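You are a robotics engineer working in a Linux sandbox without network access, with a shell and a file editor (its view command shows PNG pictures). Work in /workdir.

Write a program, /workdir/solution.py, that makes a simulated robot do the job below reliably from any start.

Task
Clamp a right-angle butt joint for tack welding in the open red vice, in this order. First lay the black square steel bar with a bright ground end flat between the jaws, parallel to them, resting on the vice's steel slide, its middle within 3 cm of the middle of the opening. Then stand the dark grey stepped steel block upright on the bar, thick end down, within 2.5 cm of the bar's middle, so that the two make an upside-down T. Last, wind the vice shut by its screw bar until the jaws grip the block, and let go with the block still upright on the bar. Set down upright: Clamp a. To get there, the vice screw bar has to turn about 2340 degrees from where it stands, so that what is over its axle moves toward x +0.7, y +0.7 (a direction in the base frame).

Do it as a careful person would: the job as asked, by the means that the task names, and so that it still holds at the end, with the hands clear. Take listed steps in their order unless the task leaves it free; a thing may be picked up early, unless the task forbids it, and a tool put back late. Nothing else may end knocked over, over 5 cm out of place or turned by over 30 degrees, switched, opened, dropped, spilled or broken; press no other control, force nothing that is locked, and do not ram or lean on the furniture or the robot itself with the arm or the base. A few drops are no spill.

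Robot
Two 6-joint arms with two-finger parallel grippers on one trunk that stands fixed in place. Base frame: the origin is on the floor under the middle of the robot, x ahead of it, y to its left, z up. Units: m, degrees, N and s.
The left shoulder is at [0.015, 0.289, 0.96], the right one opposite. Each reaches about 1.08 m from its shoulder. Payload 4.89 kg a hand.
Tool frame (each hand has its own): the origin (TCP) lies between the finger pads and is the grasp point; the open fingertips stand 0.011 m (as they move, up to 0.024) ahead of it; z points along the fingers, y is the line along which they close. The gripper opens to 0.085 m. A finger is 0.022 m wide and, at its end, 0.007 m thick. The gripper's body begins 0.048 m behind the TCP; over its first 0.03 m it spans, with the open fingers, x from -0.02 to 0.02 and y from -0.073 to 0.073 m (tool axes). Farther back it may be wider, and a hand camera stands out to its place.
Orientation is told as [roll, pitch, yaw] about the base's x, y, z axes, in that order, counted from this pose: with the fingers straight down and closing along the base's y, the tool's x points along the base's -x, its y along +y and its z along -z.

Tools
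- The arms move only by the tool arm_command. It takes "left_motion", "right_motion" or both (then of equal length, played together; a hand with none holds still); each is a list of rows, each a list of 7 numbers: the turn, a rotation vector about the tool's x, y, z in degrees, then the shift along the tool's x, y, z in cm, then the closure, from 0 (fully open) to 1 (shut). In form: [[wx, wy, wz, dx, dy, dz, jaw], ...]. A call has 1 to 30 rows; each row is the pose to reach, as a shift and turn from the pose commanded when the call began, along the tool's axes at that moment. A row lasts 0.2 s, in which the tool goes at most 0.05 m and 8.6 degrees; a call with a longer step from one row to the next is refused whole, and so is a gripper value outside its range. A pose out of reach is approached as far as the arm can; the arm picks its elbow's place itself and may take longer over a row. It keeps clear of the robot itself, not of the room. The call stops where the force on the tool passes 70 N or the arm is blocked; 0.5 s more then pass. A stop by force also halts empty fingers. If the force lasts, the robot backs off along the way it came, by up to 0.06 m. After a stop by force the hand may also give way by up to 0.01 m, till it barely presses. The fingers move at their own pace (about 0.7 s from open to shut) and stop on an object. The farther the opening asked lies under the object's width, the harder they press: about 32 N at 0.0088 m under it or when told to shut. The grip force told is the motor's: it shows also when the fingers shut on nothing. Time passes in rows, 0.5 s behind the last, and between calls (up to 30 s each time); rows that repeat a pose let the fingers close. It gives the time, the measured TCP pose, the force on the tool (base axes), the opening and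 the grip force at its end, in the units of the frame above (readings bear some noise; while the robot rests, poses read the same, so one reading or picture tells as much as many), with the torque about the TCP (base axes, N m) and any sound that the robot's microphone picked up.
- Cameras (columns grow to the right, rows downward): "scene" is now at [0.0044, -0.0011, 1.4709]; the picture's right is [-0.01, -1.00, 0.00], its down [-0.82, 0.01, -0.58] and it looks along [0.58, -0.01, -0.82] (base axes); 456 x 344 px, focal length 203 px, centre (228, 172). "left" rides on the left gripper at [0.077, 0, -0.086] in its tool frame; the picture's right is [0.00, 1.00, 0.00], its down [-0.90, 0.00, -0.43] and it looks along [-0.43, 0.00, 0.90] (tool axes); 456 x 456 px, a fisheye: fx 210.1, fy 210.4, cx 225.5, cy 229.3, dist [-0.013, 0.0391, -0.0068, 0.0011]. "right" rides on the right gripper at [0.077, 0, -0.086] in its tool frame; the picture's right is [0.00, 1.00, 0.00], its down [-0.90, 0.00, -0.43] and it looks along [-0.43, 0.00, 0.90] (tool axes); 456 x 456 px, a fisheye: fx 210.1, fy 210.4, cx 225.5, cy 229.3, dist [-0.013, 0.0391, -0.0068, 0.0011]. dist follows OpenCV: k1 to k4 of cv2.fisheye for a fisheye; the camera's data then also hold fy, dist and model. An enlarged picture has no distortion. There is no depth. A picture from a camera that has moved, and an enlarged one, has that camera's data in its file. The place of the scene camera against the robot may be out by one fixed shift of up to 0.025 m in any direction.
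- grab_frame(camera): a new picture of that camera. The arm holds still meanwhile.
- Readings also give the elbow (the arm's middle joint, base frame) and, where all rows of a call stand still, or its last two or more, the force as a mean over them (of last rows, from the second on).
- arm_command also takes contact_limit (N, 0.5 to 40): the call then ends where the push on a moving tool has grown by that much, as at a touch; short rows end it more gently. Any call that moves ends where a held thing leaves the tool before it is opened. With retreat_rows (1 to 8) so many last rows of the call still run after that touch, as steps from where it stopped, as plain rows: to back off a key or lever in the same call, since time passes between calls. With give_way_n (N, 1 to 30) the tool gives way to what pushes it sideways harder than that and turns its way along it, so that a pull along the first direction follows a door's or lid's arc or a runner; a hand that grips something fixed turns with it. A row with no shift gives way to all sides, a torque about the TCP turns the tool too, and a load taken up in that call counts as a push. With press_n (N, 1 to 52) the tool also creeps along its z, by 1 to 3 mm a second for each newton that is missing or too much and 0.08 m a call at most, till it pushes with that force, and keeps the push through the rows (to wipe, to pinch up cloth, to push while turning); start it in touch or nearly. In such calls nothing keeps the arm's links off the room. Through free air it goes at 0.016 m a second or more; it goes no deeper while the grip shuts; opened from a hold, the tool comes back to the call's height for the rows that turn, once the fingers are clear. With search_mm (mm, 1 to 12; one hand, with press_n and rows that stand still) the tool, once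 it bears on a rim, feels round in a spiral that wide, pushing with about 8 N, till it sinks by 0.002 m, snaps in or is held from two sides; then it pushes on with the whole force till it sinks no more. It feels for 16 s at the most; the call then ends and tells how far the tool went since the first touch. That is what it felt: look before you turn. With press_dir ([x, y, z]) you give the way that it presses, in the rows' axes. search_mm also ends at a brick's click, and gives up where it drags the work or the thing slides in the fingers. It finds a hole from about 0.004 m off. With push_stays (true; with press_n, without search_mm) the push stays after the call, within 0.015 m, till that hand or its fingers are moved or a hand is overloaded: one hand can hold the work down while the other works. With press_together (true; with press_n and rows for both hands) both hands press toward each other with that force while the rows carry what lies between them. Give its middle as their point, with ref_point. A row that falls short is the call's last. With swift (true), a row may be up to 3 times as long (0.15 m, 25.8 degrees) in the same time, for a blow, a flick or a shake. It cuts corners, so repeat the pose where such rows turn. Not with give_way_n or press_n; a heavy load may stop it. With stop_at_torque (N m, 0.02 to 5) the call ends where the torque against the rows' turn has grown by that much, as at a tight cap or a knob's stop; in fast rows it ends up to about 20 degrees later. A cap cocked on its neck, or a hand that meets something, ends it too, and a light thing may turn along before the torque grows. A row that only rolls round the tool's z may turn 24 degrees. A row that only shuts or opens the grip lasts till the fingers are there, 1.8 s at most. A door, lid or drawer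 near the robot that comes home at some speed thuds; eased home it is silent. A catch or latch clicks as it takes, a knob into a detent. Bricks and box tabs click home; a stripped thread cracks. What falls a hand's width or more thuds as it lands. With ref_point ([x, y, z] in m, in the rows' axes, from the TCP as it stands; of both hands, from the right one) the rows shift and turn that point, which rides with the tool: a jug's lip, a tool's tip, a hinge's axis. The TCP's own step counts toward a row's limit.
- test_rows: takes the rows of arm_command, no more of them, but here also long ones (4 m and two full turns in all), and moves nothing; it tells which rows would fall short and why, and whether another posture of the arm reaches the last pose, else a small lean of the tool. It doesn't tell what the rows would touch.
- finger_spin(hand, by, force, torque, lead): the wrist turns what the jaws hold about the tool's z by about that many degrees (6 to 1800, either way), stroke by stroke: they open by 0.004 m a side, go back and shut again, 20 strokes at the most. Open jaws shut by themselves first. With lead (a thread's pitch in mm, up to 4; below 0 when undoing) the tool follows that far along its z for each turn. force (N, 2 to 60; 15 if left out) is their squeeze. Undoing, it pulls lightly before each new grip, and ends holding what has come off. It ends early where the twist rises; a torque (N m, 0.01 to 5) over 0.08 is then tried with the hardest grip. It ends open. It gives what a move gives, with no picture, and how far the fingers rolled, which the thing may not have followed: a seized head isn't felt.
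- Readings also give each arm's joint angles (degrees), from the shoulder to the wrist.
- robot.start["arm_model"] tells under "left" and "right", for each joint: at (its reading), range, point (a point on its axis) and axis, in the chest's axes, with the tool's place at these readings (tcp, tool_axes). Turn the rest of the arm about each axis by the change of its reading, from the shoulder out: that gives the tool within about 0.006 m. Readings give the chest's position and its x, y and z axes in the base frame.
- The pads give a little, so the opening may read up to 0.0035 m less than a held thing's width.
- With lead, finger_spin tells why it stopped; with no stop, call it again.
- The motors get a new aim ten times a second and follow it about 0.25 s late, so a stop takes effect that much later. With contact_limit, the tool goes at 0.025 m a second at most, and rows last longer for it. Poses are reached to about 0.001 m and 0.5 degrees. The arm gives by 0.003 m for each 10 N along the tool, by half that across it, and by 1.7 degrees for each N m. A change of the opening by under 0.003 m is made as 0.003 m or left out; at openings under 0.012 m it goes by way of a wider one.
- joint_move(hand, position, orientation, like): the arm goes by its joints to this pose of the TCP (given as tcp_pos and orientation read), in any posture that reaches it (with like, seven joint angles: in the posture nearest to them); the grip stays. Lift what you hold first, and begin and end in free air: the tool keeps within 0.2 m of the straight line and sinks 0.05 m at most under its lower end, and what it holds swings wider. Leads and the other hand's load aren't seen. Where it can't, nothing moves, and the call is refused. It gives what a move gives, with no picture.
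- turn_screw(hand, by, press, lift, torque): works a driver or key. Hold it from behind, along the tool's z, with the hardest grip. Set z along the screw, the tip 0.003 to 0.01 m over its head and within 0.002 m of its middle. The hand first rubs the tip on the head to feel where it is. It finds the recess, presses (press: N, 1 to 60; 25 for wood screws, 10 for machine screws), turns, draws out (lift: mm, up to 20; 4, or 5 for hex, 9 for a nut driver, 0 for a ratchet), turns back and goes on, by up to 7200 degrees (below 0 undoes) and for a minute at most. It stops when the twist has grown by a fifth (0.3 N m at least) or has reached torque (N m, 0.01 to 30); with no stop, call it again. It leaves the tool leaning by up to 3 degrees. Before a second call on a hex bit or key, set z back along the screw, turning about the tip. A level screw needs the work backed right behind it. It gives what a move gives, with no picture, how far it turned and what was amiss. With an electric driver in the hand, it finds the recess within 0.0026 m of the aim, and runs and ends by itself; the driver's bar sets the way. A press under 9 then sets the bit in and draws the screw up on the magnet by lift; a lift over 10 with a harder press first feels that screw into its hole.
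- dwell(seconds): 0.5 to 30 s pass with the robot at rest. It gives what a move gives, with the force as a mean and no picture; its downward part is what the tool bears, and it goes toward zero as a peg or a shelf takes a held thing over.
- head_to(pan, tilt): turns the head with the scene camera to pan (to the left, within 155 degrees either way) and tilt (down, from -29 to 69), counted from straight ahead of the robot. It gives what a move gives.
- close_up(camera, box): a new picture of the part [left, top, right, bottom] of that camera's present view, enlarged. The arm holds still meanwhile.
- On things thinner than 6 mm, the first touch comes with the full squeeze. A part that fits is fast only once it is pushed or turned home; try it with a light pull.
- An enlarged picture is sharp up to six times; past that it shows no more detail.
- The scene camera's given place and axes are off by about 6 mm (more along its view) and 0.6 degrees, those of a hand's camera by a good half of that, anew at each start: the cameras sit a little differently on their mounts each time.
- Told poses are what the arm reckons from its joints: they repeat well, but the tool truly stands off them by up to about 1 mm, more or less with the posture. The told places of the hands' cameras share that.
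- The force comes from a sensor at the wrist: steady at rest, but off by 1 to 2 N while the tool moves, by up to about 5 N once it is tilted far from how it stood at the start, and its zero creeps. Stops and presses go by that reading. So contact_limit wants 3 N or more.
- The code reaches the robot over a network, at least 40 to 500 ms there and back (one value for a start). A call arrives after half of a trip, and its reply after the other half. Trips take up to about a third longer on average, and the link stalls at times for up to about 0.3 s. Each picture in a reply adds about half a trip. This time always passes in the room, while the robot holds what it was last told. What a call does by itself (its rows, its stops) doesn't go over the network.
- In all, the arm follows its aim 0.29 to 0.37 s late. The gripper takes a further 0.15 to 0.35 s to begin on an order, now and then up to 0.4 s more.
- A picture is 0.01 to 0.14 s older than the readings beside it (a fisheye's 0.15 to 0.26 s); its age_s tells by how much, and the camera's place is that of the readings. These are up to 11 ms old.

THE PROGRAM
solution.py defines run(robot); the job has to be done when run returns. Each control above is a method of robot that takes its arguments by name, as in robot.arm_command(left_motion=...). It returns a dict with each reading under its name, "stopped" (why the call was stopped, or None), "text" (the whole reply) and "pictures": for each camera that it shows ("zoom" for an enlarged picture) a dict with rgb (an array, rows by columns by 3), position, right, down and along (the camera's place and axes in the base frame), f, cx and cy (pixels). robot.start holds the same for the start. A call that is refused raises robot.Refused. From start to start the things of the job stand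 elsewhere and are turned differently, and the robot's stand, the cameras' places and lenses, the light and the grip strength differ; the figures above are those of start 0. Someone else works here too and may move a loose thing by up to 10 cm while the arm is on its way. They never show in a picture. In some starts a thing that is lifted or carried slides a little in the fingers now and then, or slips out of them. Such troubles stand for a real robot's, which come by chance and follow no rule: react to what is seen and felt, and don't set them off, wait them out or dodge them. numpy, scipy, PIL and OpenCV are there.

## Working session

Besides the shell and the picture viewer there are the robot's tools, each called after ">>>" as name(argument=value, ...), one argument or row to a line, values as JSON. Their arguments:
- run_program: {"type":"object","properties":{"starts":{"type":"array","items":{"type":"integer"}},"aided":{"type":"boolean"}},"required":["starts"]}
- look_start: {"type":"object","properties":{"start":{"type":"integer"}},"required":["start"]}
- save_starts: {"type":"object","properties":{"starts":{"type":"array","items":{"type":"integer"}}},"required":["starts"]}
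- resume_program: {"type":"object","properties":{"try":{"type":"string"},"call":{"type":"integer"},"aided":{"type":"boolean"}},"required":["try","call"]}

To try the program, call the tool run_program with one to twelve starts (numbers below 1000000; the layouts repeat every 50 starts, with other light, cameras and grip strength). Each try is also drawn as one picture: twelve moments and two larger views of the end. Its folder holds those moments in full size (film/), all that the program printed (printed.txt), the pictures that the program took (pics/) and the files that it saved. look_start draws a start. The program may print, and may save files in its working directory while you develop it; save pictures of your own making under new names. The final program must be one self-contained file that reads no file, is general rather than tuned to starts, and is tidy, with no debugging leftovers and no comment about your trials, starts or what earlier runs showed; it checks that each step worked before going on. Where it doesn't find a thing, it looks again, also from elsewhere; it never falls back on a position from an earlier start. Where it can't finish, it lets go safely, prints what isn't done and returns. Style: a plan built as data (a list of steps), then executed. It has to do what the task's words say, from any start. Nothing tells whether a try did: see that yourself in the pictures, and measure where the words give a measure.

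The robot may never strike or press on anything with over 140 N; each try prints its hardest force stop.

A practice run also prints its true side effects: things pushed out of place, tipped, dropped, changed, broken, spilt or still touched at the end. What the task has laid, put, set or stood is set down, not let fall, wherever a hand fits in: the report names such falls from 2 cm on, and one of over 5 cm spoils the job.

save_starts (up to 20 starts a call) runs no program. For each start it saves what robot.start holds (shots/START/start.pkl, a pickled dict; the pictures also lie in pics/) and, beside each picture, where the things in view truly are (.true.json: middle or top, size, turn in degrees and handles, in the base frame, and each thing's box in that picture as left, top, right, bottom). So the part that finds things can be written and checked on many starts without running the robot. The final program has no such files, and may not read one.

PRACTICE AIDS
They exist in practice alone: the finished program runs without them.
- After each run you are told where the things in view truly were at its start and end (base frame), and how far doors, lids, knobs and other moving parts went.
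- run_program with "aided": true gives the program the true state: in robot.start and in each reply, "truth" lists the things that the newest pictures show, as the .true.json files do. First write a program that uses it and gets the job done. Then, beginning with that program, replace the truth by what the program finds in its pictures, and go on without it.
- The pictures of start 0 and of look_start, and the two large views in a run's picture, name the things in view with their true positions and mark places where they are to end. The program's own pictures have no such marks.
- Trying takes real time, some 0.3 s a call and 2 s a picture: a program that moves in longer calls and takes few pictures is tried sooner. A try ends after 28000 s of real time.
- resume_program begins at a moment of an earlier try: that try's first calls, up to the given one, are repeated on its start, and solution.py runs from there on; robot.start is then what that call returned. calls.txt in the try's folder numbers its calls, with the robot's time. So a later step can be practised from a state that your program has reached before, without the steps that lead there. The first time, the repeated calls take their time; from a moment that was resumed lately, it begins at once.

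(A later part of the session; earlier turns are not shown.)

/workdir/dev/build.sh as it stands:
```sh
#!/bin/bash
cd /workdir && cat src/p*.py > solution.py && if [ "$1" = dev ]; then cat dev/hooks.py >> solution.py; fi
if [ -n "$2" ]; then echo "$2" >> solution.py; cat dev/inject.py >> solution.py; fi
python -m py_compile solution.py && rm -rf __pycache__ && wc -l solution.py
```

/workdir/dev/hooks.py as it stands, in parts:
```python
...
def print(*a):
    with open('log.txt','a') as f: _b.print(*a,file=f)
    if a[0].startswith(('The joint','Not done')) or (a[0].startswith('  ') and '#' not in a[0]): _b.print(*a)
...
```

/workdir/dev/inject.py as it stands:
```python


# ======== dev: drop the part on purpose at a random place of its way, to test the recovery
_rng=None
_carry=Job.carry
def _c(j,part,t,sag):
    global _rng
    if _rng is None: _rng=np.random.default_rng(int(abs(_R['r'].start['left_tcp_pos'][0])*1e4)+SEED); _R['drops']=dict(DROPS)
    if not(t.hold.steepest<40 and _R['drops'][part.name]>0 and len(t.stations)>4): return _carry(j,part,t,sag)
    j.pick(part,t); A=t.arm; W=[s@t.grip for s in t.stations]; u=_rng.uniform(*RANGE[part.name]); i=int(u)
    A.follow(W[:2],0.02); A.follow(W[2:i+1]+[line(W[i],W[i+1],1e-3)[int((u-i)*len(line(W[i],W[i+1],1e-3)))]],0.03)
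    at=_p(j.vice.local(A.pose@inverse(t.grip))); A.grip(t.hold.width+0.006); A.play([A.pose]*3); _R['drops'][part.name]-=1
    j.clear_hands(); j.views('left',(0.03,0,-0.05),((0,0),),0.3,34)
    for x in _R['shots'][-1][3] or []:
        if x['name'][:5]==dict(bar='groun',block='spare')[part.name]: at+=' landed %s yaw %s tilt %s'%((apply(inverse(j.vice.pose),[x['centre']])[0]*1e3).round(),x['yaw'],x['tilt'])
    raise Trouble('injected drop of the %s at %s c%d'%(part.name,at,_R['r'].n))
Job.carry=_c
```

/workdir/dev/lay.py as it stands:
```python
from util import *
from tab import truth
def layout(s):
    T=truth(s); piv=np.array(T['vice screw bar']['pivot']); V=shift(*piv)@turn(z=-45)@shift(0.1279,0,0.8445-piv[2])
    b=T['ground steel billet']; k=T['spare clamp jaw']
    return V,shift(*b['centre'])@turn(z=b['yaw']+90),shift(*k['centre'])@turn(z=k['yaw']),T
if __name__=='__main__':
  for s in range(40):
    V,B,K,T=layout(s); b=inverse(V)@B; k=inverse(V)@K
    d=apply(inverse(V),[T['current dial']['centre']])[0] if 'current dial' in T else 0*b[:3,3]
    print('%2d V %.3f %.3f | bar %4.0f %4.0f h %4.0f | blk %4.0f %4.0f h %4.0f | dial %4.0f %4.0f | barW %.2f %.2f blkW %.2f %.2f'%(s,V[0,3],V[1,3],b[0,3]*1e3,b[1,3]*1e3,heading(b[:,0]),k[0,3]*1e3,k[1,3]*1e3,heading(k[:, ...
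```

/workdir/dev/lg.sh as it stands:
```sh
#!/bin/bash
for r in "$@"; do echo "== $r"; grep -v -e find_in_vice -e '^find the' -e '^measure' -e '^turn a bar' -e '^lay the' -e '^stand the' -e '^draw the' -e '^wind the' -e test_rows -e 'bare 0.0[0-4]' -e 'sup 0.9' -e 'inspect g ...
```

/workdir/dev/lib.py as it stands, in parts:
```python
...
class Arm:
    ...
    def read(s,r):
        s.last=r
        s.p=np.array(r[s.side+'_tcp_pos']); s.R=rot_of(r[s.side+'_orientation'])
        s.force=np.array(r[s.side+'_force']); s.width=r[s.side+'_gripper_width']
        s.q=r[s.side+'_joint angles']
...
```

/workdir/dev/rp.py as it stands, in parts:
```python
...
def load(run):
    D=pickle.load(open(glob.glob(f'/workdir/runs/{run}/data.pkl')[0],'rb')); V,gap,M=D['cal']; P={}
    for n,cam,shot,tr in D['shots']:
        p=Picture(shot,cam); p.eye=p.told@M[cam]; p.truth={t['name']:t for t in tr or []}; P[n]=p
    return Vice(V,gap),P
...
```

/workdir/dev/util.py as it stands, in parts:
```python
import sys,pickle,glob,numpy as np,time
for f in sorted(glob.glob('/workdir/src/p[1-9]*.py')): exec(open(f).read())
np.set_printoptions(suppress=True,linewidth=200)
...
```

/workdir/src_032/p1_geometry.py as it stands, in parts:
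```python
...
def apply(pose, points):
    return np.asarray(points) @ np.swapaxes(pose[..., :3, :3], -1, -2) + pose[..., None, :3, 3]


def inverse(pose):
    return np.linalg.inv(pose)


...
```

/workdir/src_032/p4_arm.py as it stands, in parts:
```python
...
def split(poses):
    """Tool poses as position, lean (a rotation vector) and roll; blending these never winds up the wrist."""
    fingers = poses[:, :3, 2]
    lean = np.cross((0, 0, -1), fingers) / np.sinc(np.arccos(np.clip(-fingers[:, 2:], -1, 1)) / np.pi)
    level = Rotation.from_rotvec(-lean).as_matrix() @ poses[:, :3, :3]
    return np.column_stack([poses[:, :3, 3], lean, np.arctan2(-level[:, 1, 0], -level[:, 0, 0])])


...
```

```bash
cd /workdir/dev; sed -i "s#glob.glob('/workdir/src/p\[1-9\]\*.py')#glob.glob('/workdir/'+__import__('os').environ.get('SRC','src')+'/p[1-9]*.py')#" util.py; head -2 util.py; cat a.txt b.txt > new.txt
(SRC=src_032 python t6.py $(seq 0 19) > a.txt 2>&1 & SRC=src_032 python t6.py $(seq 20 39) > b.txt 2>&1; wait); cat a.txt b.txt > old.txt
python - <<'E'
import re
for o,n in zip(open('old.txt'),open('new.txt')):
    so=[s.strip() for s in o.split('|')]; sn=[s.strip() for s in n.split('|')]
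    key=lambda L:[re.sub(r' via.*','',s) for s in L[1:] if not s.startswith('block')]
    if key(so)!=key(sn): print(so[0],key(so),'\n  ',key(sn))
print(open('old.txt').read().count('ASIDE'),open('new.txt').read().count('ASIDE'))
E
```

```text
import sys,pickle,glob,numpy as np,time
for f in sorted(glob.glob('/workdir/'+__import__('os').environ.get('SRC','src')+'/p[1-9]*.py')): exec(open(f).read())
2 ['ASIDE bar: r h-90 lean16 hold(0,33,6,t0)', 'bar: r h90 lean0 hold(0,33,8,t0)'] 
   ['ASIDE bar: r h-90 lean16 hold(0,33,6,t0)', 'bar: r h-90 lean0 hold(0,33,8,t0)']
8 ['ASIDE bar: r h88 lean21 hold(0,33,3,t14)', 'bar: r h90 lean8 hold(0,33,8,t0)'] 
   ['ASIDE bar: r h88 lean21 hold(0,33,3,t14)', 'bar: r h-90 lean8 hold(0,33,8,t0)']
26 ['bar: r h-90 lean8 hold(0,33,8,t0)'] 
   ['bar: r h-90 lean8 hold(0,33,-5,t0)']
21 21
```

```bash
cd /workdir/dev; (nohup python t17.py 0 60 > c.txt 2>&1 &) ; tail -5 ../solution.py
```

```text
    try: _run(_R['r'])
    except _Cap: print('Not done: dev cap')
    finally:
        print(_t(),'end')
        _pk.dump({'start':{k:v for k,v in _R['r'].start.items()},'cal':_R.get('cal'),'shots':_R['shots'],'moves':_R['moves'],'marks':_R.get('marks')},open('data.pkl','wb'))
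```

>>> run_program(
  starts=[173,177,168,124,114,172,185,119,181,182,183,184],
)

```text
start 173: the program ran to its end; ended at 762 s after 332 calls; force stops 0; side effects: none; picture: runs/033_start173/film.png
truly, at the start (base frame, m): ground steel billet middle [1.008, 0.07, 0.736], turned -45.0 degrees; vice jaw middle [0.544, -0.077, 0.79], slid to 0.07 (shut 0.0, open 0.08); spare clamp jaw middle [0.883, 0.149, 0.763], turned 142.0 degrees; vice screw bar middle [0.491, -0.025, 0.766], turned to 4200.0 degrees (shut 0.0, open 200.0); current dial middle [0.846, -0.407, 0.83], turned to 0.0 degrees (shut 0.0, open 180.0)
truly, at the end (base frame, m): ground steel billet middle [0.583, -0.118, 0.798], turned -45.0 degrees; vice jaw middle [0.573, -0.106, 0.79], slid to 0.0295 (shut 0.0, open 0.08); spare clamp jaw middle [0.582, -0.116, 0.858], turned 135.0 degrees; vice screw bar middle [0.52, -0.053, 0.766], turned to 1769.3 degrees (shut 0.0, open 200.0)
truly, parts that move: vice jaw slides from 0 (shut) to 80 (open) mm: 70 at the start, 29.5 to 70 on the way, 29.5 at the end; vice screw bar turns from 0 (shut) to 200 (open) degrees: 4200 at the start, 1769.3 to 4200 on the way, 1769.3 at the end; current dial turns from 0 (shut) to 180 (open) degrees: 0 at the start, 0 to 0 on the way, 0 at the end; welder power switch turns from 0 (shut) to 90 (open) degrees: 0 at the start, 0 to 0 on the way, 0 at the end; welding tool arm slides from 0 (shut) to 68 (open) mm: -0 at the start, -0 to -0 on the way, -0 at the end; welding arm outer link turns from 0 (shut) to -200 (open) degrees: 0 at the start, 0 to 0 on the way, 0 at the end; torch trigger slides from 0 (shut) to 6 (open) mm: -0 at the start, -0 to -0 on the way, -0 at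 the end
  stopped in row 5 (right hand): the held thing left the tool; the commanded pose is now the measured one
  the left hand fell short of its goal
The joint is clamped.

start 177: the program ran to its end; ended at 596 s after 271 calls; force stops 0; side effects: none; picture: runs/033_start177/film.png
truly, at the start (base frame, m): ground steel billet middle [0.765, -0.253, 0.736], turned -45.0 degrees; vice jaw middle [0.509, -0.042, 0.79], slid to 0.07 (shut 0.0, open 0.08); spare clamp jaw middle [0.947, 0.133, 0.763], turned 77.0 degrees; vice screw bar middle [0.456, 0.011, 0.766], turned to 4200.0 degrees (shut 0.0, open 200.0); current dial middle [0.811, -0.372, 0.83], turned to 0.0 degrees (shut 0.0, open 180.0); welder power switch middle [0.881, -0.301, 0.83], turned to 0.0 degrees (shut 0.0, open 90.0); hand welding shield middle [0.99, -0.495, 1.039], turned -135.0 degrees
truly, at the end (base frame, m): ground steel billet middle [0.549, -0.082, 0.798], turned -45.0 degrees; vice jaw middle [0.537, -0.071, 0.79], slid to 0.0295 (shut 0.0, open 0.08); spare clamp jaw middle [0.546, -0.08, 0.858], turned -45.0 degrees; vice screw bar middle [0.485, -0.018, 0.766], turned to 1770.6 degrees (shut 0.0, open 200.0)
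truly, parts that move: vice jaw slides from 0 (shut) to 80 (open) mm: 70 at the start, 29.5 to 70 on the way, 29.5 at the end; vice screw bar turns from 0 (shut) to 200 (open) degrees: 4200 at the start, 1770.6 to 4200 on the way, 1770.6 at the end; current dial turns from 0 (shut) to 180 (open) degrees: 0 at the start, 0 to 0 on the way, 0 at the end; welder power switch turns from 0 (shut) to 90 (open) degrees: 0 at the start, 0 to 0 on the way, 0 at the end; welding tool arm slides from 0 (shut) to 68 (open) mm: -0 at the start, -0 to -0 on the way, -0 at the end; welding arm outer link turns from 0 (shut) to -200 (open) degrees: 0 at the start, 0 to 0 on the way, 0 at the end; torch trigger slides from 0 (shut) to 6 (open) mm: -0 at the start, -0 to -0 on the way, -0 at the end
  the bar is not where it was seen
The joint is clamped.

start 168: the program ran to its end; ended at 555 s after 270 calls; force stops 0; side effects: none; picture: runs/033_start168/film.png
truly, at the start (base frame, m): ground steel billet middle [0.876, -0.072, 0.736], turned -45.0 degrees; vice jaw middle [0.615, -0.077, 0.79], slid to 0.07 (shut 0.0, open 0.08); spare clamp jaw middle [1.018, 0.193, 0.763], turned 149.0 degrees; vice screw bar middle [0.562, -0.025, 0.766], turned to 4200.0 degrees (shut 0.0, open 200.0); current dial middle [0.917, -0.407, 0.83], turned to 0.0 degrees (shut 0.0, open 180.0); welder power switch middle [0.987, -0.337, 0.83], turned to 0.0 degrees (shut 0.0, open 90.0)
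truly, at the end (base frame, m): ground steel billet middle [0.655, -0.117, 0.798], turned -45.0 degrees; vice jaw middle [0.643, -0.106, 0.79], slid to 0.0295 (shut 0.0, open 0.08); spare clamp jaw middle [0.653, -0.115, 0.858], turned -45.0 degrees; vice screw bar middle [0.591, -0.053, 0.766], turned to 1771.8 degrees (shut 0.0, open 200.0)
truly, parts that move: vice jaw slides from 0 (shut) to 80 (open) mm: 70 at the start, 29.5 to 70 on the way, 29.5 at the end; vice screw bar turns from 0 (shut) to 200 (open) degrees: 4200 at the start, 1771.8 to 4200 on the way, 1771.8 at the end; current dial turns from 0 (shut) to 180 (open) degrees: 0 at the start, 0 to 0 on the way, 0 at the end; welder power switch turns from 0 (shut) to 90 (open) degrees: 0 at the start, 0 to 0 on the way, 0 at the end; welding tool arm slides from 0 (shut) to 68 (open) mm: -0 at the start, -0 to -0 on the way, -0 at the end; welding arm outer link turns from 0 (shut) to -200 (open) degrees: 0 at the start, 0 to 0 on the way, 0 at the end; torch trigger slides from 0 (shut) to 6 (open) mm: -0 at the start, -0 to -0 on the way, -0 at the end
  the bar is not where it was seen
The joint is clamped.

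start 124: the program ran to its end; ended at 555 s after 226 calls; force stops 0; side effects: none; picture: runs/033_start124/film.png
truly, at the start (base frame, m): ground steel billet middle [0.901, -0.084, 0.736], turned -45.0 degrees; vice jaw middle [0.544, -0.148, 0.79], slid to 0.07 (shut 0.0, open 0.08); spare clamp jaw middle [0.95, 0.067, 0.763], turned -147.0 degrees; vice screw bar middle [0.491, -0.095, 0.766], turned to 4200.0 degrees (shut 0.0, open 200.0); current dial middle [0.846, -0.478, 0.83], turned to 0.0 degrees (shut 0.0, open 180.0); welder power switch middle [0.916, -0.407, 0.83], turned to 0.0 degrees (shut 0.0, open 90.0)
truly, at the end (base frame, m): ground steel billet middle [0.584, -0.187, 0.798], turned -46.0 degrees; vice jaw middle [0.573, -0.177, 0.79], slid to 0.0295 (shut 0.0, open 0.08); spare clamp jaw middle [0.581, -0.187, 0.858], turned -45.0 degrees; vice screw bar middle [0.52, -0.124, 0.766], turned to 1770.4 degrees (shut 0.0, open 200.0)
truly, parts that move: vice jaw slides from 0 (shut) to 80 (open) mm: 70 at the start, 29.5 to 70 on the way, 29.5 at the end; vice screw bar turns from 0 (shut) to 200 (open) degrees: 4200 at the start, 1770.4 to 4200 on the way, 1770.4 at the end; current dial turns from 0 (shut) to 180 (open) degrees: 0 at the start, 0 to 0 on the way, 0 at the end; welder power switch turns from 0 (shut) to 90 (open) degrees: 0 at the start, 0 to 0 on the way, 0 at the end; welding tool arm slides from 0 (shut) to 68 (open) mm: -0 at the start, -0 to -0 on the way, -0 at the end; welding arm outer link turns from 0 (shut) to -200 (open) degrees: 0 at the start, 0 to 0 on the way, 0 at the end; torch trigger slides from 0 (shut) to 6 (open) mm: -0 at the start, -0 to -0 on the way, -0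 at the end
The joint is clamped.

start 114: the program ran to its end; ended at 439 s after 202 calls; force stops 0; side effects: none; picture: runs/033_start114/film.png
truly, at the start (base frame, m): ground steel billet middle [0.782, -0.058, 0.736], turned -45.0 degrees; vice jaw middle [0.544, -0.077, 0.79], slid to 0.07 (shut 0.0, open 0.08); spare clamp jaw middle [0.887, 0.142, 0.763], turned 82.0 degrees; vice screw bar middle [0.491, -0.025, 0.766], turned to 4200.0 degrees (shut 0.0, open 200.0); current dial middle [0.846, -0.407, 0.83], turned to 0.0 degrees (shut 0.0, open 180.0); welder power switch middle [0.916, -0.337, 0.83], turned to 0.0 degrees (shut 0.0, open 90.0)
truly, at the end (base frame, m): ground steel billet middle [0.584, -0.119, 0.798], turned -45.0 degrees; vice jaw middle [0.573, -0.106, 0.79], slid to 0.0295 (shut 0.0, open 0.08); spare clamp jaw middle [0.581, -0.117, 0.858], turned -45.0 degrees; vice screw bar middle [0.52, -0.053, 0.766], turned to 1770.3 degrees (shut 0.0, open 200.0)
truly, parts that move: vice jaw slides from 0 (shut) to 80 (open) mm: 70 at the start, 29.5 to 70 on the way, 29.5 at the end; vice screw bar turns from 0 (shut) to 200 (open) degrees: 4200 at the start, 1770.3 to 4200 on the way, 1770.3 at the end; current dial turns from 0 (shut) to 180 (open) degrees: 0 at the start, 0 to 0 on the way, 0 at the end; welder power switch turns from 0 (shut) to 90 (open) degrees: 0 at the start, 0 to 0 on the way, 0 at the end; welding tool arm slides from 0 (shut) to 68 (open) mm: -0 at the start, -0 to -0 on the way, -0 at the end; welding arm outer link turns from 0 (shut) to -200 (open) degrees: 0 at the start, 0 to 0 on the way, 0 at the end; torch trigger slides from 0 (shut) to 6 (open) mm: -0 at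 the start, -0 to -0 on the way, -0 at the end
The joint is clamped.

start 172: the program ran to its end; ended at 679 s after 275 calls; force stops 0; side effects: none; picture: runs/033_start172/film.png
truly, at the start (base frame, m): ground steel billet middle [0.867, 0.052, 0.736], turned -45.0 degrees; vice jaw middle [0.544, -0.077, 0.79], slid to 0.07 (shut 0.0, open 0.08); spare clamp jaw middle [0.897, 0.007, 0.763], turned 155.0 degrees; vice screw bar middle [0.491, -0.025, 0.766], turned to 4200.0 degrees (shut 0.0, open 200.0); current dial middle [0.846, -0.407, 0.83], turned to 0.0 degrees (shut 0.0, open 180.0); welder power switch middle [0.916, -0.336, 0.83], turned to 0.0 degrees (shut 0.0, open 90.0)
truly, at the end (base frame, m): ground steel billet middle [0.586, -0.118, 0.798], turned 135.0 degrees; vice jaw middle [0.573, -0.106, 0.79], slid to 0.0295 (shut 0.0, open 0.08); spare clamp jaw middle [0.583, -0.114, 0.858], turned 135.0 degrees; vice screw bar middle [0.52, -0.053, 0.766], turned to 1770.9 degrees (shut 0.0, open 200.0)
truly, parts that move: vice jaw slides from 0 (shut) to 80 (open) mm: 70 at the start, 29.5 to 70 on the way, 29.5 at the end; vice screw bar turns from 0 (shut) to 200 (open) degrees: 4200 at the start, 1770.9 to 4200 on the way, 1770.9 at the end; current dial turns from 0 (shut) to 180 (open) degrees: 0 at the start, 0 to 0 on the way, 0 at the end; welder power switch turns from 0 (shut) to 90 (open) degrees: 0 at the start, 0 to 0 on the way, 0 at the end; welding tool arm slides from 0 (shut) to 68 (open) mm: -0 at the start, -0 to -0 on the way, -0 at the end; welding arm outer link turns from 0 (shut) to -200 (open) degrees: 0 at the start, 0 to 0 on the way, 0 at the end; torch trigger slides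 from 0 (shut) to 6 (open) mm: -0 at the start, -0 to -0 on the way, -0 at the end
  stopped in row 7 (right hand): the held thing left the tool; the commanded pose is now the measured one
The joint is clamped.

start 185: the program ran to its end; ended at 716 s after 331 calls; force stops 0; side effects: none; picture: runs/033_start185/film.png
truly, at the start (base frame, m): ground steel billet middle [0.874, 0.143, 0.736], turned -45.0 degrees; vice jaw middle [0.544, -0.077, 0.79], slid to 0.07 (shut 0.0, open 0.08); spare clamp jaw middle [0.966, 0.161, 0.763], turned 114.0 degrees; vice screw bar middle [0.491, -0.025, 0.766], turned to 4200.0 degrees (shut 0.0, open 200.0); current dial middle [0.846, -0.407, 0.83], turned to 0.0 degrees (shut 0.0, open 180.0); welder power switch middle [0.916, -0.336, 0.83], turned to 0.0 degrees (shut 0.0, open 90.0)
truly, at the end (base frame, m): ground steel billet middle [0.586, -0.119, 0.798], turned -45.0 degrees; vice jaw middle [0.573, -0.106, 0.79], slid to 0.0295 (shut 0.0, open 0.08); spare clamp jaw middle [0.582, -0.115, 0.858], turned -45.0 degrees; vice screw bar middle [0.52, -0.053, 0.766], turned to 1768.8 degrees (shut 0.0, open 200.0)
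truly, parts that move: vice jaw slides from 0 (shut) to 80 (open) mm: 70 at the start, 29.5 to 70 on the way, 29.5 at the end; vice screw bar turns from 0 (shut) to 200 (open) degrees: 4200 at the start, 1768.8 to 4200 on the way, 1768.8 at the end; current dial turns from 0 (shut) to 180 (open) degrees: 0 at the start, 0 to 0 on the way, 0 at the end; welder power switch turns from 0 (shut) to 90 (open) degrees: 0 at the start, 0 to 0 on the way, 0 at the end; welding tool arm slides from 0 (shut) to 68 (open) mm: -0 at the start, -0 to -0 on the way, -0 at the end; welding arm outer link turns from 0 (shut) to -200 (open) degrees: 0 at the start, 0 to 0 on the way, 0 at the end; torch trigger slides from 0 (shut) to 6 (open) mm: -0 at the start, -0 to -0 on the way, -0 at the end
  stopped in row 5 (left hand): the held thing left the tool; the commanded pose is now the measured one
  stopped in row 7 (right hand): the held thing left the tool; the commanded pose is now the measured one
The joint is clamped.

start 119: the program ran to its end; ended at 556 s after 256 calls; force stops 0; side effects: none; picture: runs/033_start119/film.png
truly, at the start (base frame, m): ground steel billet middle [0.689, -0.282, 0.736], turned -45.0 degrees; vice jaw middle [0.509, -0.042, 0.79], slid to 0.07 (shut 0.0, open 0.08); spare clamp jaw middle [0.708, -0.002, 0.763], turned -141.0 degrees; vice screw bar middle [0.456, 0.011, 0.766], turned to 4200.0 degrees (shut 0.0, open 200.0); current dial middle [0.811, -0.372, 0.83], turned to 0.0 degrees (shut 0.0, open 180.0); welder power switch middle [0.881, -0.301, 0.83], turned to 0.0 degrees (shut 0.0, open 90.0)
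truly, at the end (base frame, m): ground steel billet middle [0.55, -0.082, 0.798], turned -45.0 degrees; vice jaw middle [0.537, -0.071, 0.79], slid to 0.0295 (shut 0.0, open 0.08); spare clamp jaw middle [0.548, -0.079, 0.858], turned -45.0 degrees; vice screw bar middle [0.485, -0.018, 0.766], turned to 1769.1 degrees (shut 0.0, open 200.0)
truly, parts that move: vice jaw slides from 0 (shut) to 80 (open) mm: 70 at the start, 29.5 to 70 on the way, 29.5 at the end; vice screw bar turns from 0 (shut) to 200 (open) degrees: 4200 at the start, 1769.1 to 4200 on the way, 1769.1 at the end; current dial turns from 0 (shut) to 180 (open) degrees: 0 at the start, 0 to 0 on the way, 0 at the end; welder power switch turns from 0 (shut) to 90 (open) degrees: 0 at the start, 0 to 0 on the way, 0 at the end; welding tool arm slides from 0 (shut) to 68 (open) mm: -0 at the start, -0 to -0 on the way, -0 at the end; welding arm outer link turns from 0 (shut) to -200 (open) degrees: 0 at the start, 0 to 0 on the way, 0 at the end; torch trigger slides from 0 (shut) to 6 (open) mm: -0 at the start, -0 to -0 on the way, -0 at the end
  stopped in row 6 (right hand): the held thing left the tool; the commanded pose is now the measured one
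The joint is clamped.

start 181: the program ran to its end; ended at 554 s after 226 calls; force stops 0; side effects: none; picture: runs/033_start181/film.png
truly, at the start (base frame, m): ground steel billet middle [0.913, 0.028, 0.736], turned -45.0 degrees; vice jaw middle [0.544, -0.077, 0.79], slid to 0.07 (shut 0.0, open 0.08); spare clamp jaw middle [0.821, 0.072, 0.763], turned 88.0 degrees; vice screw bar middle [0.491, -0.025, 0.766], turned to 4200.0 degrees (shut 0.0, open 200.0); current dial middle [0.846, -0.407, 0.83], turned to 0.0 degrees (shut 0.0, open 180.0); welder power switch middle [0.916, -0.336, 0.83], turned to 0.0 degrees (shut 0.0, open 90.0)
truly, at the end (base frame, m): ground steel billet middle [0.585, -0.117, 0.798], turned -46.0 degrees; vice jaw middle [0.573, -0.106, 0.79], slid to 0.0295 (shut 0.0, open 0.08); spare clamp jaw middle [0.582, -0.115, 0.858], turned -45.0 degrees; vice screw bar middle [0.52, -0.053, 0.766], turned to 1768.8 degrees (shut 0.0, open 200.0)
truly, parts that move: vice jaw slides from 0 (shut) to 80 (open) mm: 70 at the start, 29.5 to 70 on the way, 29.5 at the end; vice screw bar turns from 0 (shut) to 200 (open) degrees: 4200 at the start, 1768.8 to 4200 on the way, 1768.8 at the end; current dial turns from 0 (shut) to 180 (open) degrees: 0 at the start, 0 to 0 on the way, 0 at the end; welder power switch turns from 0 (shut) to 90 (open) degrees: 0 at the start, 0 to 0 on the way, 0 at the end; welding tool arm slides from 0 (shut) to 68 (open) mm: -0 at the start, -0 to -0 on the way, -0 at the end; welding arm outer link turns from 0 (shut) to -200 (open) degrees: 0 at the start, 0 to 0 on the way, 0 at the end; torch trigger slides from 0 (shut) to 6 (open) mm: -0 at the start, -0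 to -0 on the way, -0 at the end
The joint is clamped.

start 182: the program ran to its end; ended at 560 s after 255 calls; force stops 0; side effects: none; picture: runs/033_start182/film.png
truly, at the start (base frame, m): ground steel billet middle [0.814, 0.075, 0.736], turned -45.0 degrees; vice jaw middle [0.509, -0.113, 0.79], slid to 0.07 (shut 0.0, open 0.08); spare clamp jaw middle [0.716, -0.015, 0.763], turned 67.0 degrees; vice screw bar middle [0.456, -0.06, 0.766], turned to 4200.0 degrees (shut 0.0, open 200.0); current dial middle [0.811, -0.443, 0.83], turned to 0.0 degrees (shut 0.0, open 180.0); welder power switch middle [0.881, -0.372, 0.83], turned to 0.0 degrees (shut 0.0, open 90.0)
truly, at the end (base frame, m): ground steel billet middle [0.549, -0.153, 0.798], turned -45.0 degrees; vice jaw middle [0.537, -0.141, 0.79], slid to 0.0295 (shut 0.0, open 0.08); spare clamp jaw middle [0.546, -0.151, 0.858], turned -45.0 degrees; vice screw bar middle [0.485, -0.089, 0.766], turned to 1770.0 degrees (shut 0.0, open 200.0)
truly, parts that move: vice jaw slides from 0 (shut) to 80 (open) mm: 70 at the start, 29.5 to 70 on the way, 29.5 at the end; vice screw bar turns from 0 (shut) to 200 (open) degrees: 4200 at the start, 1770 to 4200 on the way, 1770 at the end; current dial turns from 0 (shut) to 180 (open) degrees: 0 at the start, 0 to 0 on the way, 0 at the end; welder power switch turns from 0 (shut) to 90 (open) degrees: 0 at the start, 0 to 0 on the way, 0 at the end; welding tool arm slides from 0 (shut) to 68 (open) mm: -0 at the start, -0 to -0 on the way, -0 at the end; welding arm outer link turns from 0 (shut) to -200 (open) degrees: 0 at the start, 0 to 0 on the way, 0 at the end; torch trigger slides from 0 (shut) to 6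 (open) mm: -0 at the start, -0 to -0 on the way, -0 at the end
  stopped in row 5 (right hand): the held thing left the tool; the commanded pose is now the measured one
The joint is clamped.

start 183: the program ran to its end; ended at 424 s after 200 calls; force stops 0; side effects: none; picture: runs/033_start183/film.png
truly, at the start (base frame, m): ground steel billet middle [0.885, 0.044, 0.736], turned -45.0 degrees; vice jaw middle [0.509, -0.113, 0.79], slid to 0.07 (shut 0.0, open 0.08); spare clamp jaw middle [0.699, -0.062, 0.763], turned -72.0 degrees; vice screw bar middle [0.456, -0.06, 0.766], turned to 4200.0 degrees (shut 0.0, open 200.0); current dial middle [0.811, -0.443, 0.83], turned to 0.0 degrees (shut 0.0, open 180.0); welder power switch middle [0.881, -0.372, 0.83], turned to 0.0 degrees (shut 0.0, open 90.0)
truly, at the end (base frame, m): ground steel billet middle [0.548, -0.154, 0.798], turned -45.0 degrees; vice jaw middle [0.537, -0.141, 0.79], slid to 0.0295 (shut 0.0, open 0.08); spare clamp jaw middle [0.546, -0.151, 0.858], turned -45.0 degrees; vice screw bar middle [0.485, -0.089, 0.766], turned to 1772.1 degrees (shut 0.0, open 200.0)
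truly, parts that move: vice jaw slides from 0 (shut) to 80 (open) mm: 70 at the start, 29.5 to 70 on the way, 29.5 at the end; vice screw bar turns from 0 (shut) to 200 (open) degrees: 4200 at the start, 1772.1 to 4200 on the way, 1772.1 at the end; current dial turns from 0 (shut) to 180 (open) degrees: 0 at the start, 0 to 0 on the way, 0 at the end; welder power switch turns from 0 (shut) to 90 (open) degrees: 0 at the start, 0 to 0 on the way, 0 at the end; welding tool arm slides from 0 (shut) to 68 (open) mm: -0 at the start, -0 to -0 on the way, -0 at the end; welding arm outer link turns from 0 (shut) to -200 (open) degrees: 0 at the start, 0 to 0 on the way, 0 at the end; torch trigger slides from 0 (shut) to 6 (open) mm: -0 at the start, -0 to -0 on the way, -0 at the end
The joint is clamped.

start 184: the program ran to its end; ended at 766 s after 375 calls; force stops 0; side effects: none; picture: runs/033_start184/film.png
truly, at the start (base frame, m): ground steel billet middle [0.986, 0.043, 0.736], turned -45.0 degrees; vice jaw middle [0.544, -0.077, 0.79], slid to 0.07 (shut 0.0, open 0.08); spare clamp jaw middle [0.894, 0.149, 0.763], turned -158.0 degrees; vice screw bar middle [0.491, -0.025, 0.766], turned to 4200.0 degrees (shut 0.0, open 200.0); current dial middle [0.846, -0.407, 0.83], turned to 0.0 degrees (shut 0.0, open 180.0); welder power switch middle [0.916, -0.336, 0.83], turned to 0.0 degrees (shut 0.0, open 90.0); hand welding shield middle [1.025, -0.53, 1.039], turned -135.0 degrees
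truly, at the end (base frame, m): ground steel billet middle [0.586, -0.118, 0.798], turned -45.0 degrees; vice jaw middle [0.573, -0.106, 0.79], slid to 0.0295 (shut 0.0, open 0.08); spare clamp jaw middle [0.582, -0.115, 0.858], turned -45.0 degrees; vice screw bar middle [0.52, -0.053, 0.766], turned to 1770.2 degrees (shut 0.0, open 200.0)
truly, parts that move: vice jaw slides from 0 (shut) to 80 (open) mm: 70 at the start, 29.5 to 70 on the way, 29.5 at the end; vice screw bar turns from 0 (shut) to 200 (open) degrees: 4200 at the start, 1770.2 to 4200 on the way, 1770.2 at the end; current dial turns from 0 (shut) to 180 (open) degrees: 0 at the start, 0 to 0 on the way, 0 at the end; welder power switch turns from 0 (shut) to 90 (open) degrees: 0 at the start, 0 to 0 on the way, 0 at the end; welding tool arm slides from 0 (shut) to 68 (open) mm: -0 at the start, -0 to -0 on the way, -0 at the end; welding arm outer link turns from 0 (shut) to -200 (open) degrees: 0 at the start, 0 to 0 on the way, 0 at the end; torch trigger slides from 0 (shut) to 6 (open) mm: -0 at the start, -0 to -0 on the way, -0 at the end
  the bar is not where it was seen
  stopped in row 14 (right hand): the held thing left the tool; the commanded pose is now the measured one
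  stopped in row 4 (left hand): the held thing left the tool; the commanded pose is now the measured one
The joint is clamped.
```

```bash
cd /workdir/dev; cat > lean.py <<'E'
import pickle,glob,sys
for d in sorted(glob.glob('/workdir/runs/%s*'%sys.argv[1])):
    D=pickle.load(open(d+'/data.pkl','rb'))
    out=[(n,l) for n,r in D['moves'] for l in r['text'].splitlines() if 'leant' in l]
    last=[l for l in D['moves'][-1][1]['text'].splitlines() if 'hardest' in l]
    print(d[14:],out[:4],last)
E
python lean.py 033; ./lg.sh 033_start173; grep -h -A3 'picked block' ../runs/033_*/log.txt | grep lower | awk '{print $4}' | tr '\n' ' '; grep -h "inspect gap 7.*block" ../runs/033_*/log.txt; grep -c STUCK c.txt; wc -l c.txt; grep STUCK c.txt | cut -c1-250
```

```text
033_start114 [] []
033_start119 [] []
033_start124 [] []
033_start168 [] []
033_start172 [] []
033_start173 [] []
033_start177 [] []
033_start181 [] []
033_start182 [] []
033_start183 [] []
033_start184 [] []
033_start185 [] []
== 033_start173
t76 c51 vice 10 (593.8,-126.3,844.8 h-45 t0) gap 71.9 sup 0.82
t105 c68 survey 4 {'block': '(9.8,401.8,-81.0 h-175 t0)', 'bar': '(154.2,433.9,-108.0 h90 t0)'}
t117 c70 plan bar right h-90 lean45 hold(0,33,-5,t0) via(180,180) hi30 goal(180,180) c49
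t149 c83 picked bar 0.0328 28.2
t159 c86 lower 0.5 [-0.4 -1.4 -5.5] 0.0328
t174 c93 plan bar right h-90 lean0 hold(0,33,8,t0) via(210,30) hi147 goal(-36,-0) c-21
t195 c100 likeness 0.91
t206 c106 picked bar 0.0328 27.7
t208 c107 STOP at (184.2,155.2,-62.1 h90 t180) [ 0.   0.3 -0.3] 0.0
  stopped in row 5 (right hand): the held thing left the tool
t271 c142 survey 4 {'block': '(9.7,401.8,-81.0 h-175 t0)', 'bar': '(179.2,181.2,-108.0 h90 t0)'}
t283 c144 plan bar right h90 lean0 hold(0,33,8,t0) via(210,30) hi147 goal(-36,-0) c-21
t301 c151 likeness 0.95
t311 c157 picked bar 0.0332 28.1
t326 c162 lower 1.3 [ 0.   1.3 -5.7] 0.0328
t357 c181 inspect gap 71.9 {'bar': '(-35.6,1.5,-46.5 h90 t1)'}
t368 c185 lower 0.8 [-0.7  0.3  0.6] 0.0257
t393 c199 inspect gap 71.9 {'bar': '(-52.7,-0.6,-46.4 h90 t1)'}
t403 c203 plan block left h5 lean8 hold(0,36,0,t0) via(120,150) hi180 goal(-52,-1) c17
t433 c216 picked block 0.036 27.6
t446 c220 lower 48.6 [-0.7 -0.7 -6.2] 0.036
  the left hand fell short of its goal
t485 c239 inspect gap 71.9 {'bar': '(-52.7,-0.1,-47.2 h90 t1)'}
t522 c259 survey 4 {'bar': '(-52.7,-0.1,-47.2 h90 t1)', 'block': '(10.1,399.1,-81.0 h-176 t0)'}
t534 c261 plan block left h4 lean8 hold(0,36,0,t0) via(120,150) hi180 goal(-52,-0) c17
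t562 c274 picked block 0.036 27.9
t579 c279 lower 4.3 [-0.5 -0.6 -4.6] 0.036
t601 c294 inspect gap 71.9 {'bar': '(-52.8,-0.3,-46.3 h89 t1)', 'block': '(-52.4,1.0,13.7 h-179 t0)'}
t754 c329 inspect gap 32.8 {'bar': '(-12.3,-0.2,-46.5 h89 t1)', 'block': '(-15.2,1.1,13.7 h-180 t1)'}
The joint is clamped.
t762 c332 end
0.8 31.9 2.6 3.2 0.8 5.4 0.1 48.6 4.3 -0.1 9.5 -0.2 0.9 1.2 0.5 4.9 35.4    #t284 c164 inspect gap 71.8 {'bar': '(-52.3,-1.6,-46.0 h90 t1)', 'block': '(-47.6,-2.3,13.7 h1 t0)'}
   #t399 c218 inspect gap 71.8 {'bar': '(-52.8,0.1,-46.2 h89 t0)', 'block': '(-47.1,0.4,13.7 h3 t0)'}
   #t391 c188 inspect gap 71.5 {'bar': '(-52.7,-0.5,-48.0 h89 t1)', 'block': '(-45.2,-1.3,12.2 h3 t0)'}
   #t406 c232 inspect gap 71.8 {'bar': '(-52.3,-0.6,-46.4 h90 t1)', 'block': '(-45.2,-0.9,13.5 h2 t0)'}
   #t516 c237 inspect gap 71.8 {'bar': '(-51.6,0.8,-46.4 h-90 t1)', 'block': '(-51.8,2.3,13.8 h-179 t0)'}
   #t601 c294 inspect gap 71.9 {'bar': '(-52.8,-0.3,-46.3 h89 t1)', 'block': '(-52.4,1.0,13.7 h-179 t0)'}
   #t440 c233 inspect gap 71.5 {'bar': '(-51.9,-0.3,-47.2 h89 t1)', 'block': '(-45.6,0.2,12.9 h2 t0)'}
   #t390 c188 inspect gap 71.5 {'bar': '(-52.1,-0.4,-46.8 h89 t1)', 'block': '(-46.5,-0.5,13.0 h2 t0)'}
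   #t406 c217 inspect gap 71.7 {'bar': '(-52.7,0.1,-46.5 h90 t1)', 'block': '(-48.0,-0.7,12.6 h0 t0)'}
   #t271 c162 inspect gap 71.6 {'bar': '(-52.9,-0.6,-46.2 h89 t1)', 'block': '(-48.2,0.9,13.2 h1 t0)'}
   #t615 c337 inspect gap 71.6 {'bar': '(-52.2,0.4,-46.3 h90 t1)', 'block': '(-47.3,-0.4,13.4 h1 t0)'}
   #t560 c293 inspect gap 71.5 {'bar': '(-51.5,0.5,-46.4 h90 t1)', 'block': '(-50.9,0.3,13.3 h1 t0)'}
1
39 c.txt
21 V[628. -91.] bar[139. 431.] blk[ 76. 476.] r 1.04 1.04 aside 4 STUCK  | ASIDE block: l h-178 lean25 hold(0,30,3,t0) via(180,150) hi-180 goal(180,150) c25 | ASIDE block: r h-88 lean0 hold(0,36,3,t0) via(210,90) hi-30 goal(210,90) c-33 | ASIDE block
```

```bash
cd /workdir/dev; python - <<'E'
from util import *
D=pickle.load(open('/workdir/runs/033_start173/data.pkl','rb')); V=D['cal'][0]
for n,r in D['moves']:
    if 213<=n<=228 or 274<=n<=281:
        print(n,r['time_s'],(apply(inverse(V),[r['left_tcp_pos']])[0]*1e3).round(1),r['left_orientation'],r['left_force'],r['left_wrist_torque'],r['left_gripper_width'],r['left_joint angles'][3],(r['stopped'] or '')[:60])
        if n in (221,222): print([l for l in r['text'].splitlines() if ':' not in l])
E
```

```text
213 429.0 [  6.2 401.3 -66.3] [-0.3, -7.9, -39.1] [-0.5, -0.5, -0.2] [0.07, -0.06, 0.03] 0.0524 54.9 
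214 431.2 [  6.2 401.1 -66.3] [-0.4, -7.9, -39.1] [-0.4, -0.7, -0.3] [0.11, -0.06, 0.06] 0.036 54.9 
217 437.5 [117.4 151.1 -35.3] [0.7, -8.1, -44.6] [0.7, 3.1, 3.8] [0.1, -0.1, 0.04] 0.036 45.7 
218 442.5 [-55.6   0.8 110.7] [-0.7, -8.0, -45.3] [-0.1, -1.0, -5.9] [0.21, -0.01, 0.02] 0.036 84.7 
219 444.3 [-53.9  -0.7  77.2] [0.0, -8.2, -44.9] [0.1, -2.4, 2.1] [0.11, -0.13, 0.06] 0.036 87.0 
220 445.6 [-54.3  -0.9  76.1] [0.1, -8.2, -44.9] [-0.7, -0.7, -6.2] [0.13, -0.08, 0.03] 0.036 87.2 stopped in row 2 (left hand): the force on the tool changed 
221 452.6 [116.  150.1 -18. ] [0.0, -7.8, -44.9] [-0.2, -1.1, -6.2] [0.18, -0.01, 0.03] 0.036 45.1 
[]
222 456.9 [ 10.3 398.7 -21.1] [-0.6, -9.1, -39.6] [-2.4, -8.7, 19.5] [-0.3, 0.02, 0.02] 0.036 54.0 
[]
223 458.3 [  9.8 400.7 -23.5] [-0.4, -9.0, -39.6] [0.0, -1.5, -5.7] [0.22, 0.01, 0.05] 0.036 54.1 stopped in row 3 (left hand): the force on the tool changed 
224 459.9 [ 10.3 400.6 -22.1] [-0.4, -9.1, -39.6] [-0.2, -1.2, -0.4] [0.16, -0.02, 0.02] 0.0476 54.0 
225 461.8 [ 10.4 400.5  37.9] [-0.4, -9.1, -39.6] [-0.4, -0.7, -0.8] [0.11, -0.06, 0.0] 0.0476 51.0 
226 463.6 [-31.9 358.  155.2] [-0.4, -9.2, -39.5] [-0.3, -0.5, -0.7] [0.06, -0.04, 0.02] 0.0476 57.7 
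227 467.6 [-608.   305.9  286.6] [0.0, -0.1, -0.2] [0.0, -0.7, -0.4] [0.13, 0.02, 0.0] 0.0852 111.2 
275 567.0 [117.3 150.7 -37.7] [0.0, -7.8, -44.7] [-0.5, -0.9, -6.6] [0.13, -0.04, 0.04] 0.036 45.4 
276 572.2 [-56.6  -0.  111.5] [0.0, -8.2, -45.2] [-0.3, -0.9, -6.1] [0.17, -0.01, 0.03] 0.036 85.1 
277 574.1 [-54.2  -0.   72.3] [0.0, -8.2, -45.2] [-0.4, -0.6, -5.5] [0.11, -0.03, 0.04] 0.036 87.3 
278 577.1 [-55.6   0.2  34.8] [0.0, -8.1, -44.7] [-0.2, -0.8, -5.8] [0.14, 0.0, 0.03] 0.036 89.7 
279 579.3 [-55.3   0.1  31.8] [0.0, -8.1, -44.7] [-0.5, -0.6, -4.6] [0.15, -0.02, 0.05] 0.036 89.7 stopped in row 7 (left hand): the force on the tool changed 
280 580.5 [-55.7  -0.6  31.6] [0.1, -8.3, -44.7] [0.3, -0.5, -0.6] [0.17, -0.13, 0.04] 0.036 89.9 
281 582.5 [-55.9  -0.7  31.6] [0.2, -8.3, -44.7] [-0.6, -0.8, 0.4] [0.12, -0.07, 0.04] 0.0529 90.0 
```

```bash
cd /workdir; pkill -f t17.py; wc -l dev/c.txt; grep -c STUCK dev/c.txt; rm -rf src_033; cp -r src src_033; dev/build.sh; awk 'length>120{print FILENAME": "FNR}' solution.py; grep -n -i -E 'dev|pickle|truth|open\(|debug|trial|start [0-9]' solution.py; tail -22 solution.py; md5sum solution.py
```

```text
43 dev/c.txt
1
1428 solution.py
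        print(f"  {trouble}")
        return trouble
    return None


def run(robot):
    job, tries, impasses = Job(robot), Counter(), 0
    while True:
        step = next((step for step in PLAN if not step.check(job)), None)
        if step is None or tries[step] == step.tries or impasses == MOST_IMPASSES:
            break
        tries[step] += 1
        print(step.name)
        trouble = attempt(step.action, job)
        impasses += isinstance(trouble, Impasse)
        if trouble and all(attempt(Job.take_stock, job) for _ in range(3)):
            break
    attempt(Job.clear_hands, job)
    if step is None:
        print("The joint is clamped.")
    else:
        print("Not done: " + "; ".join(left.name for left in PLAN[PLAN.index(step):]))
edfc9edfcbecf6de3c84811387bbfca8  solution.py
```

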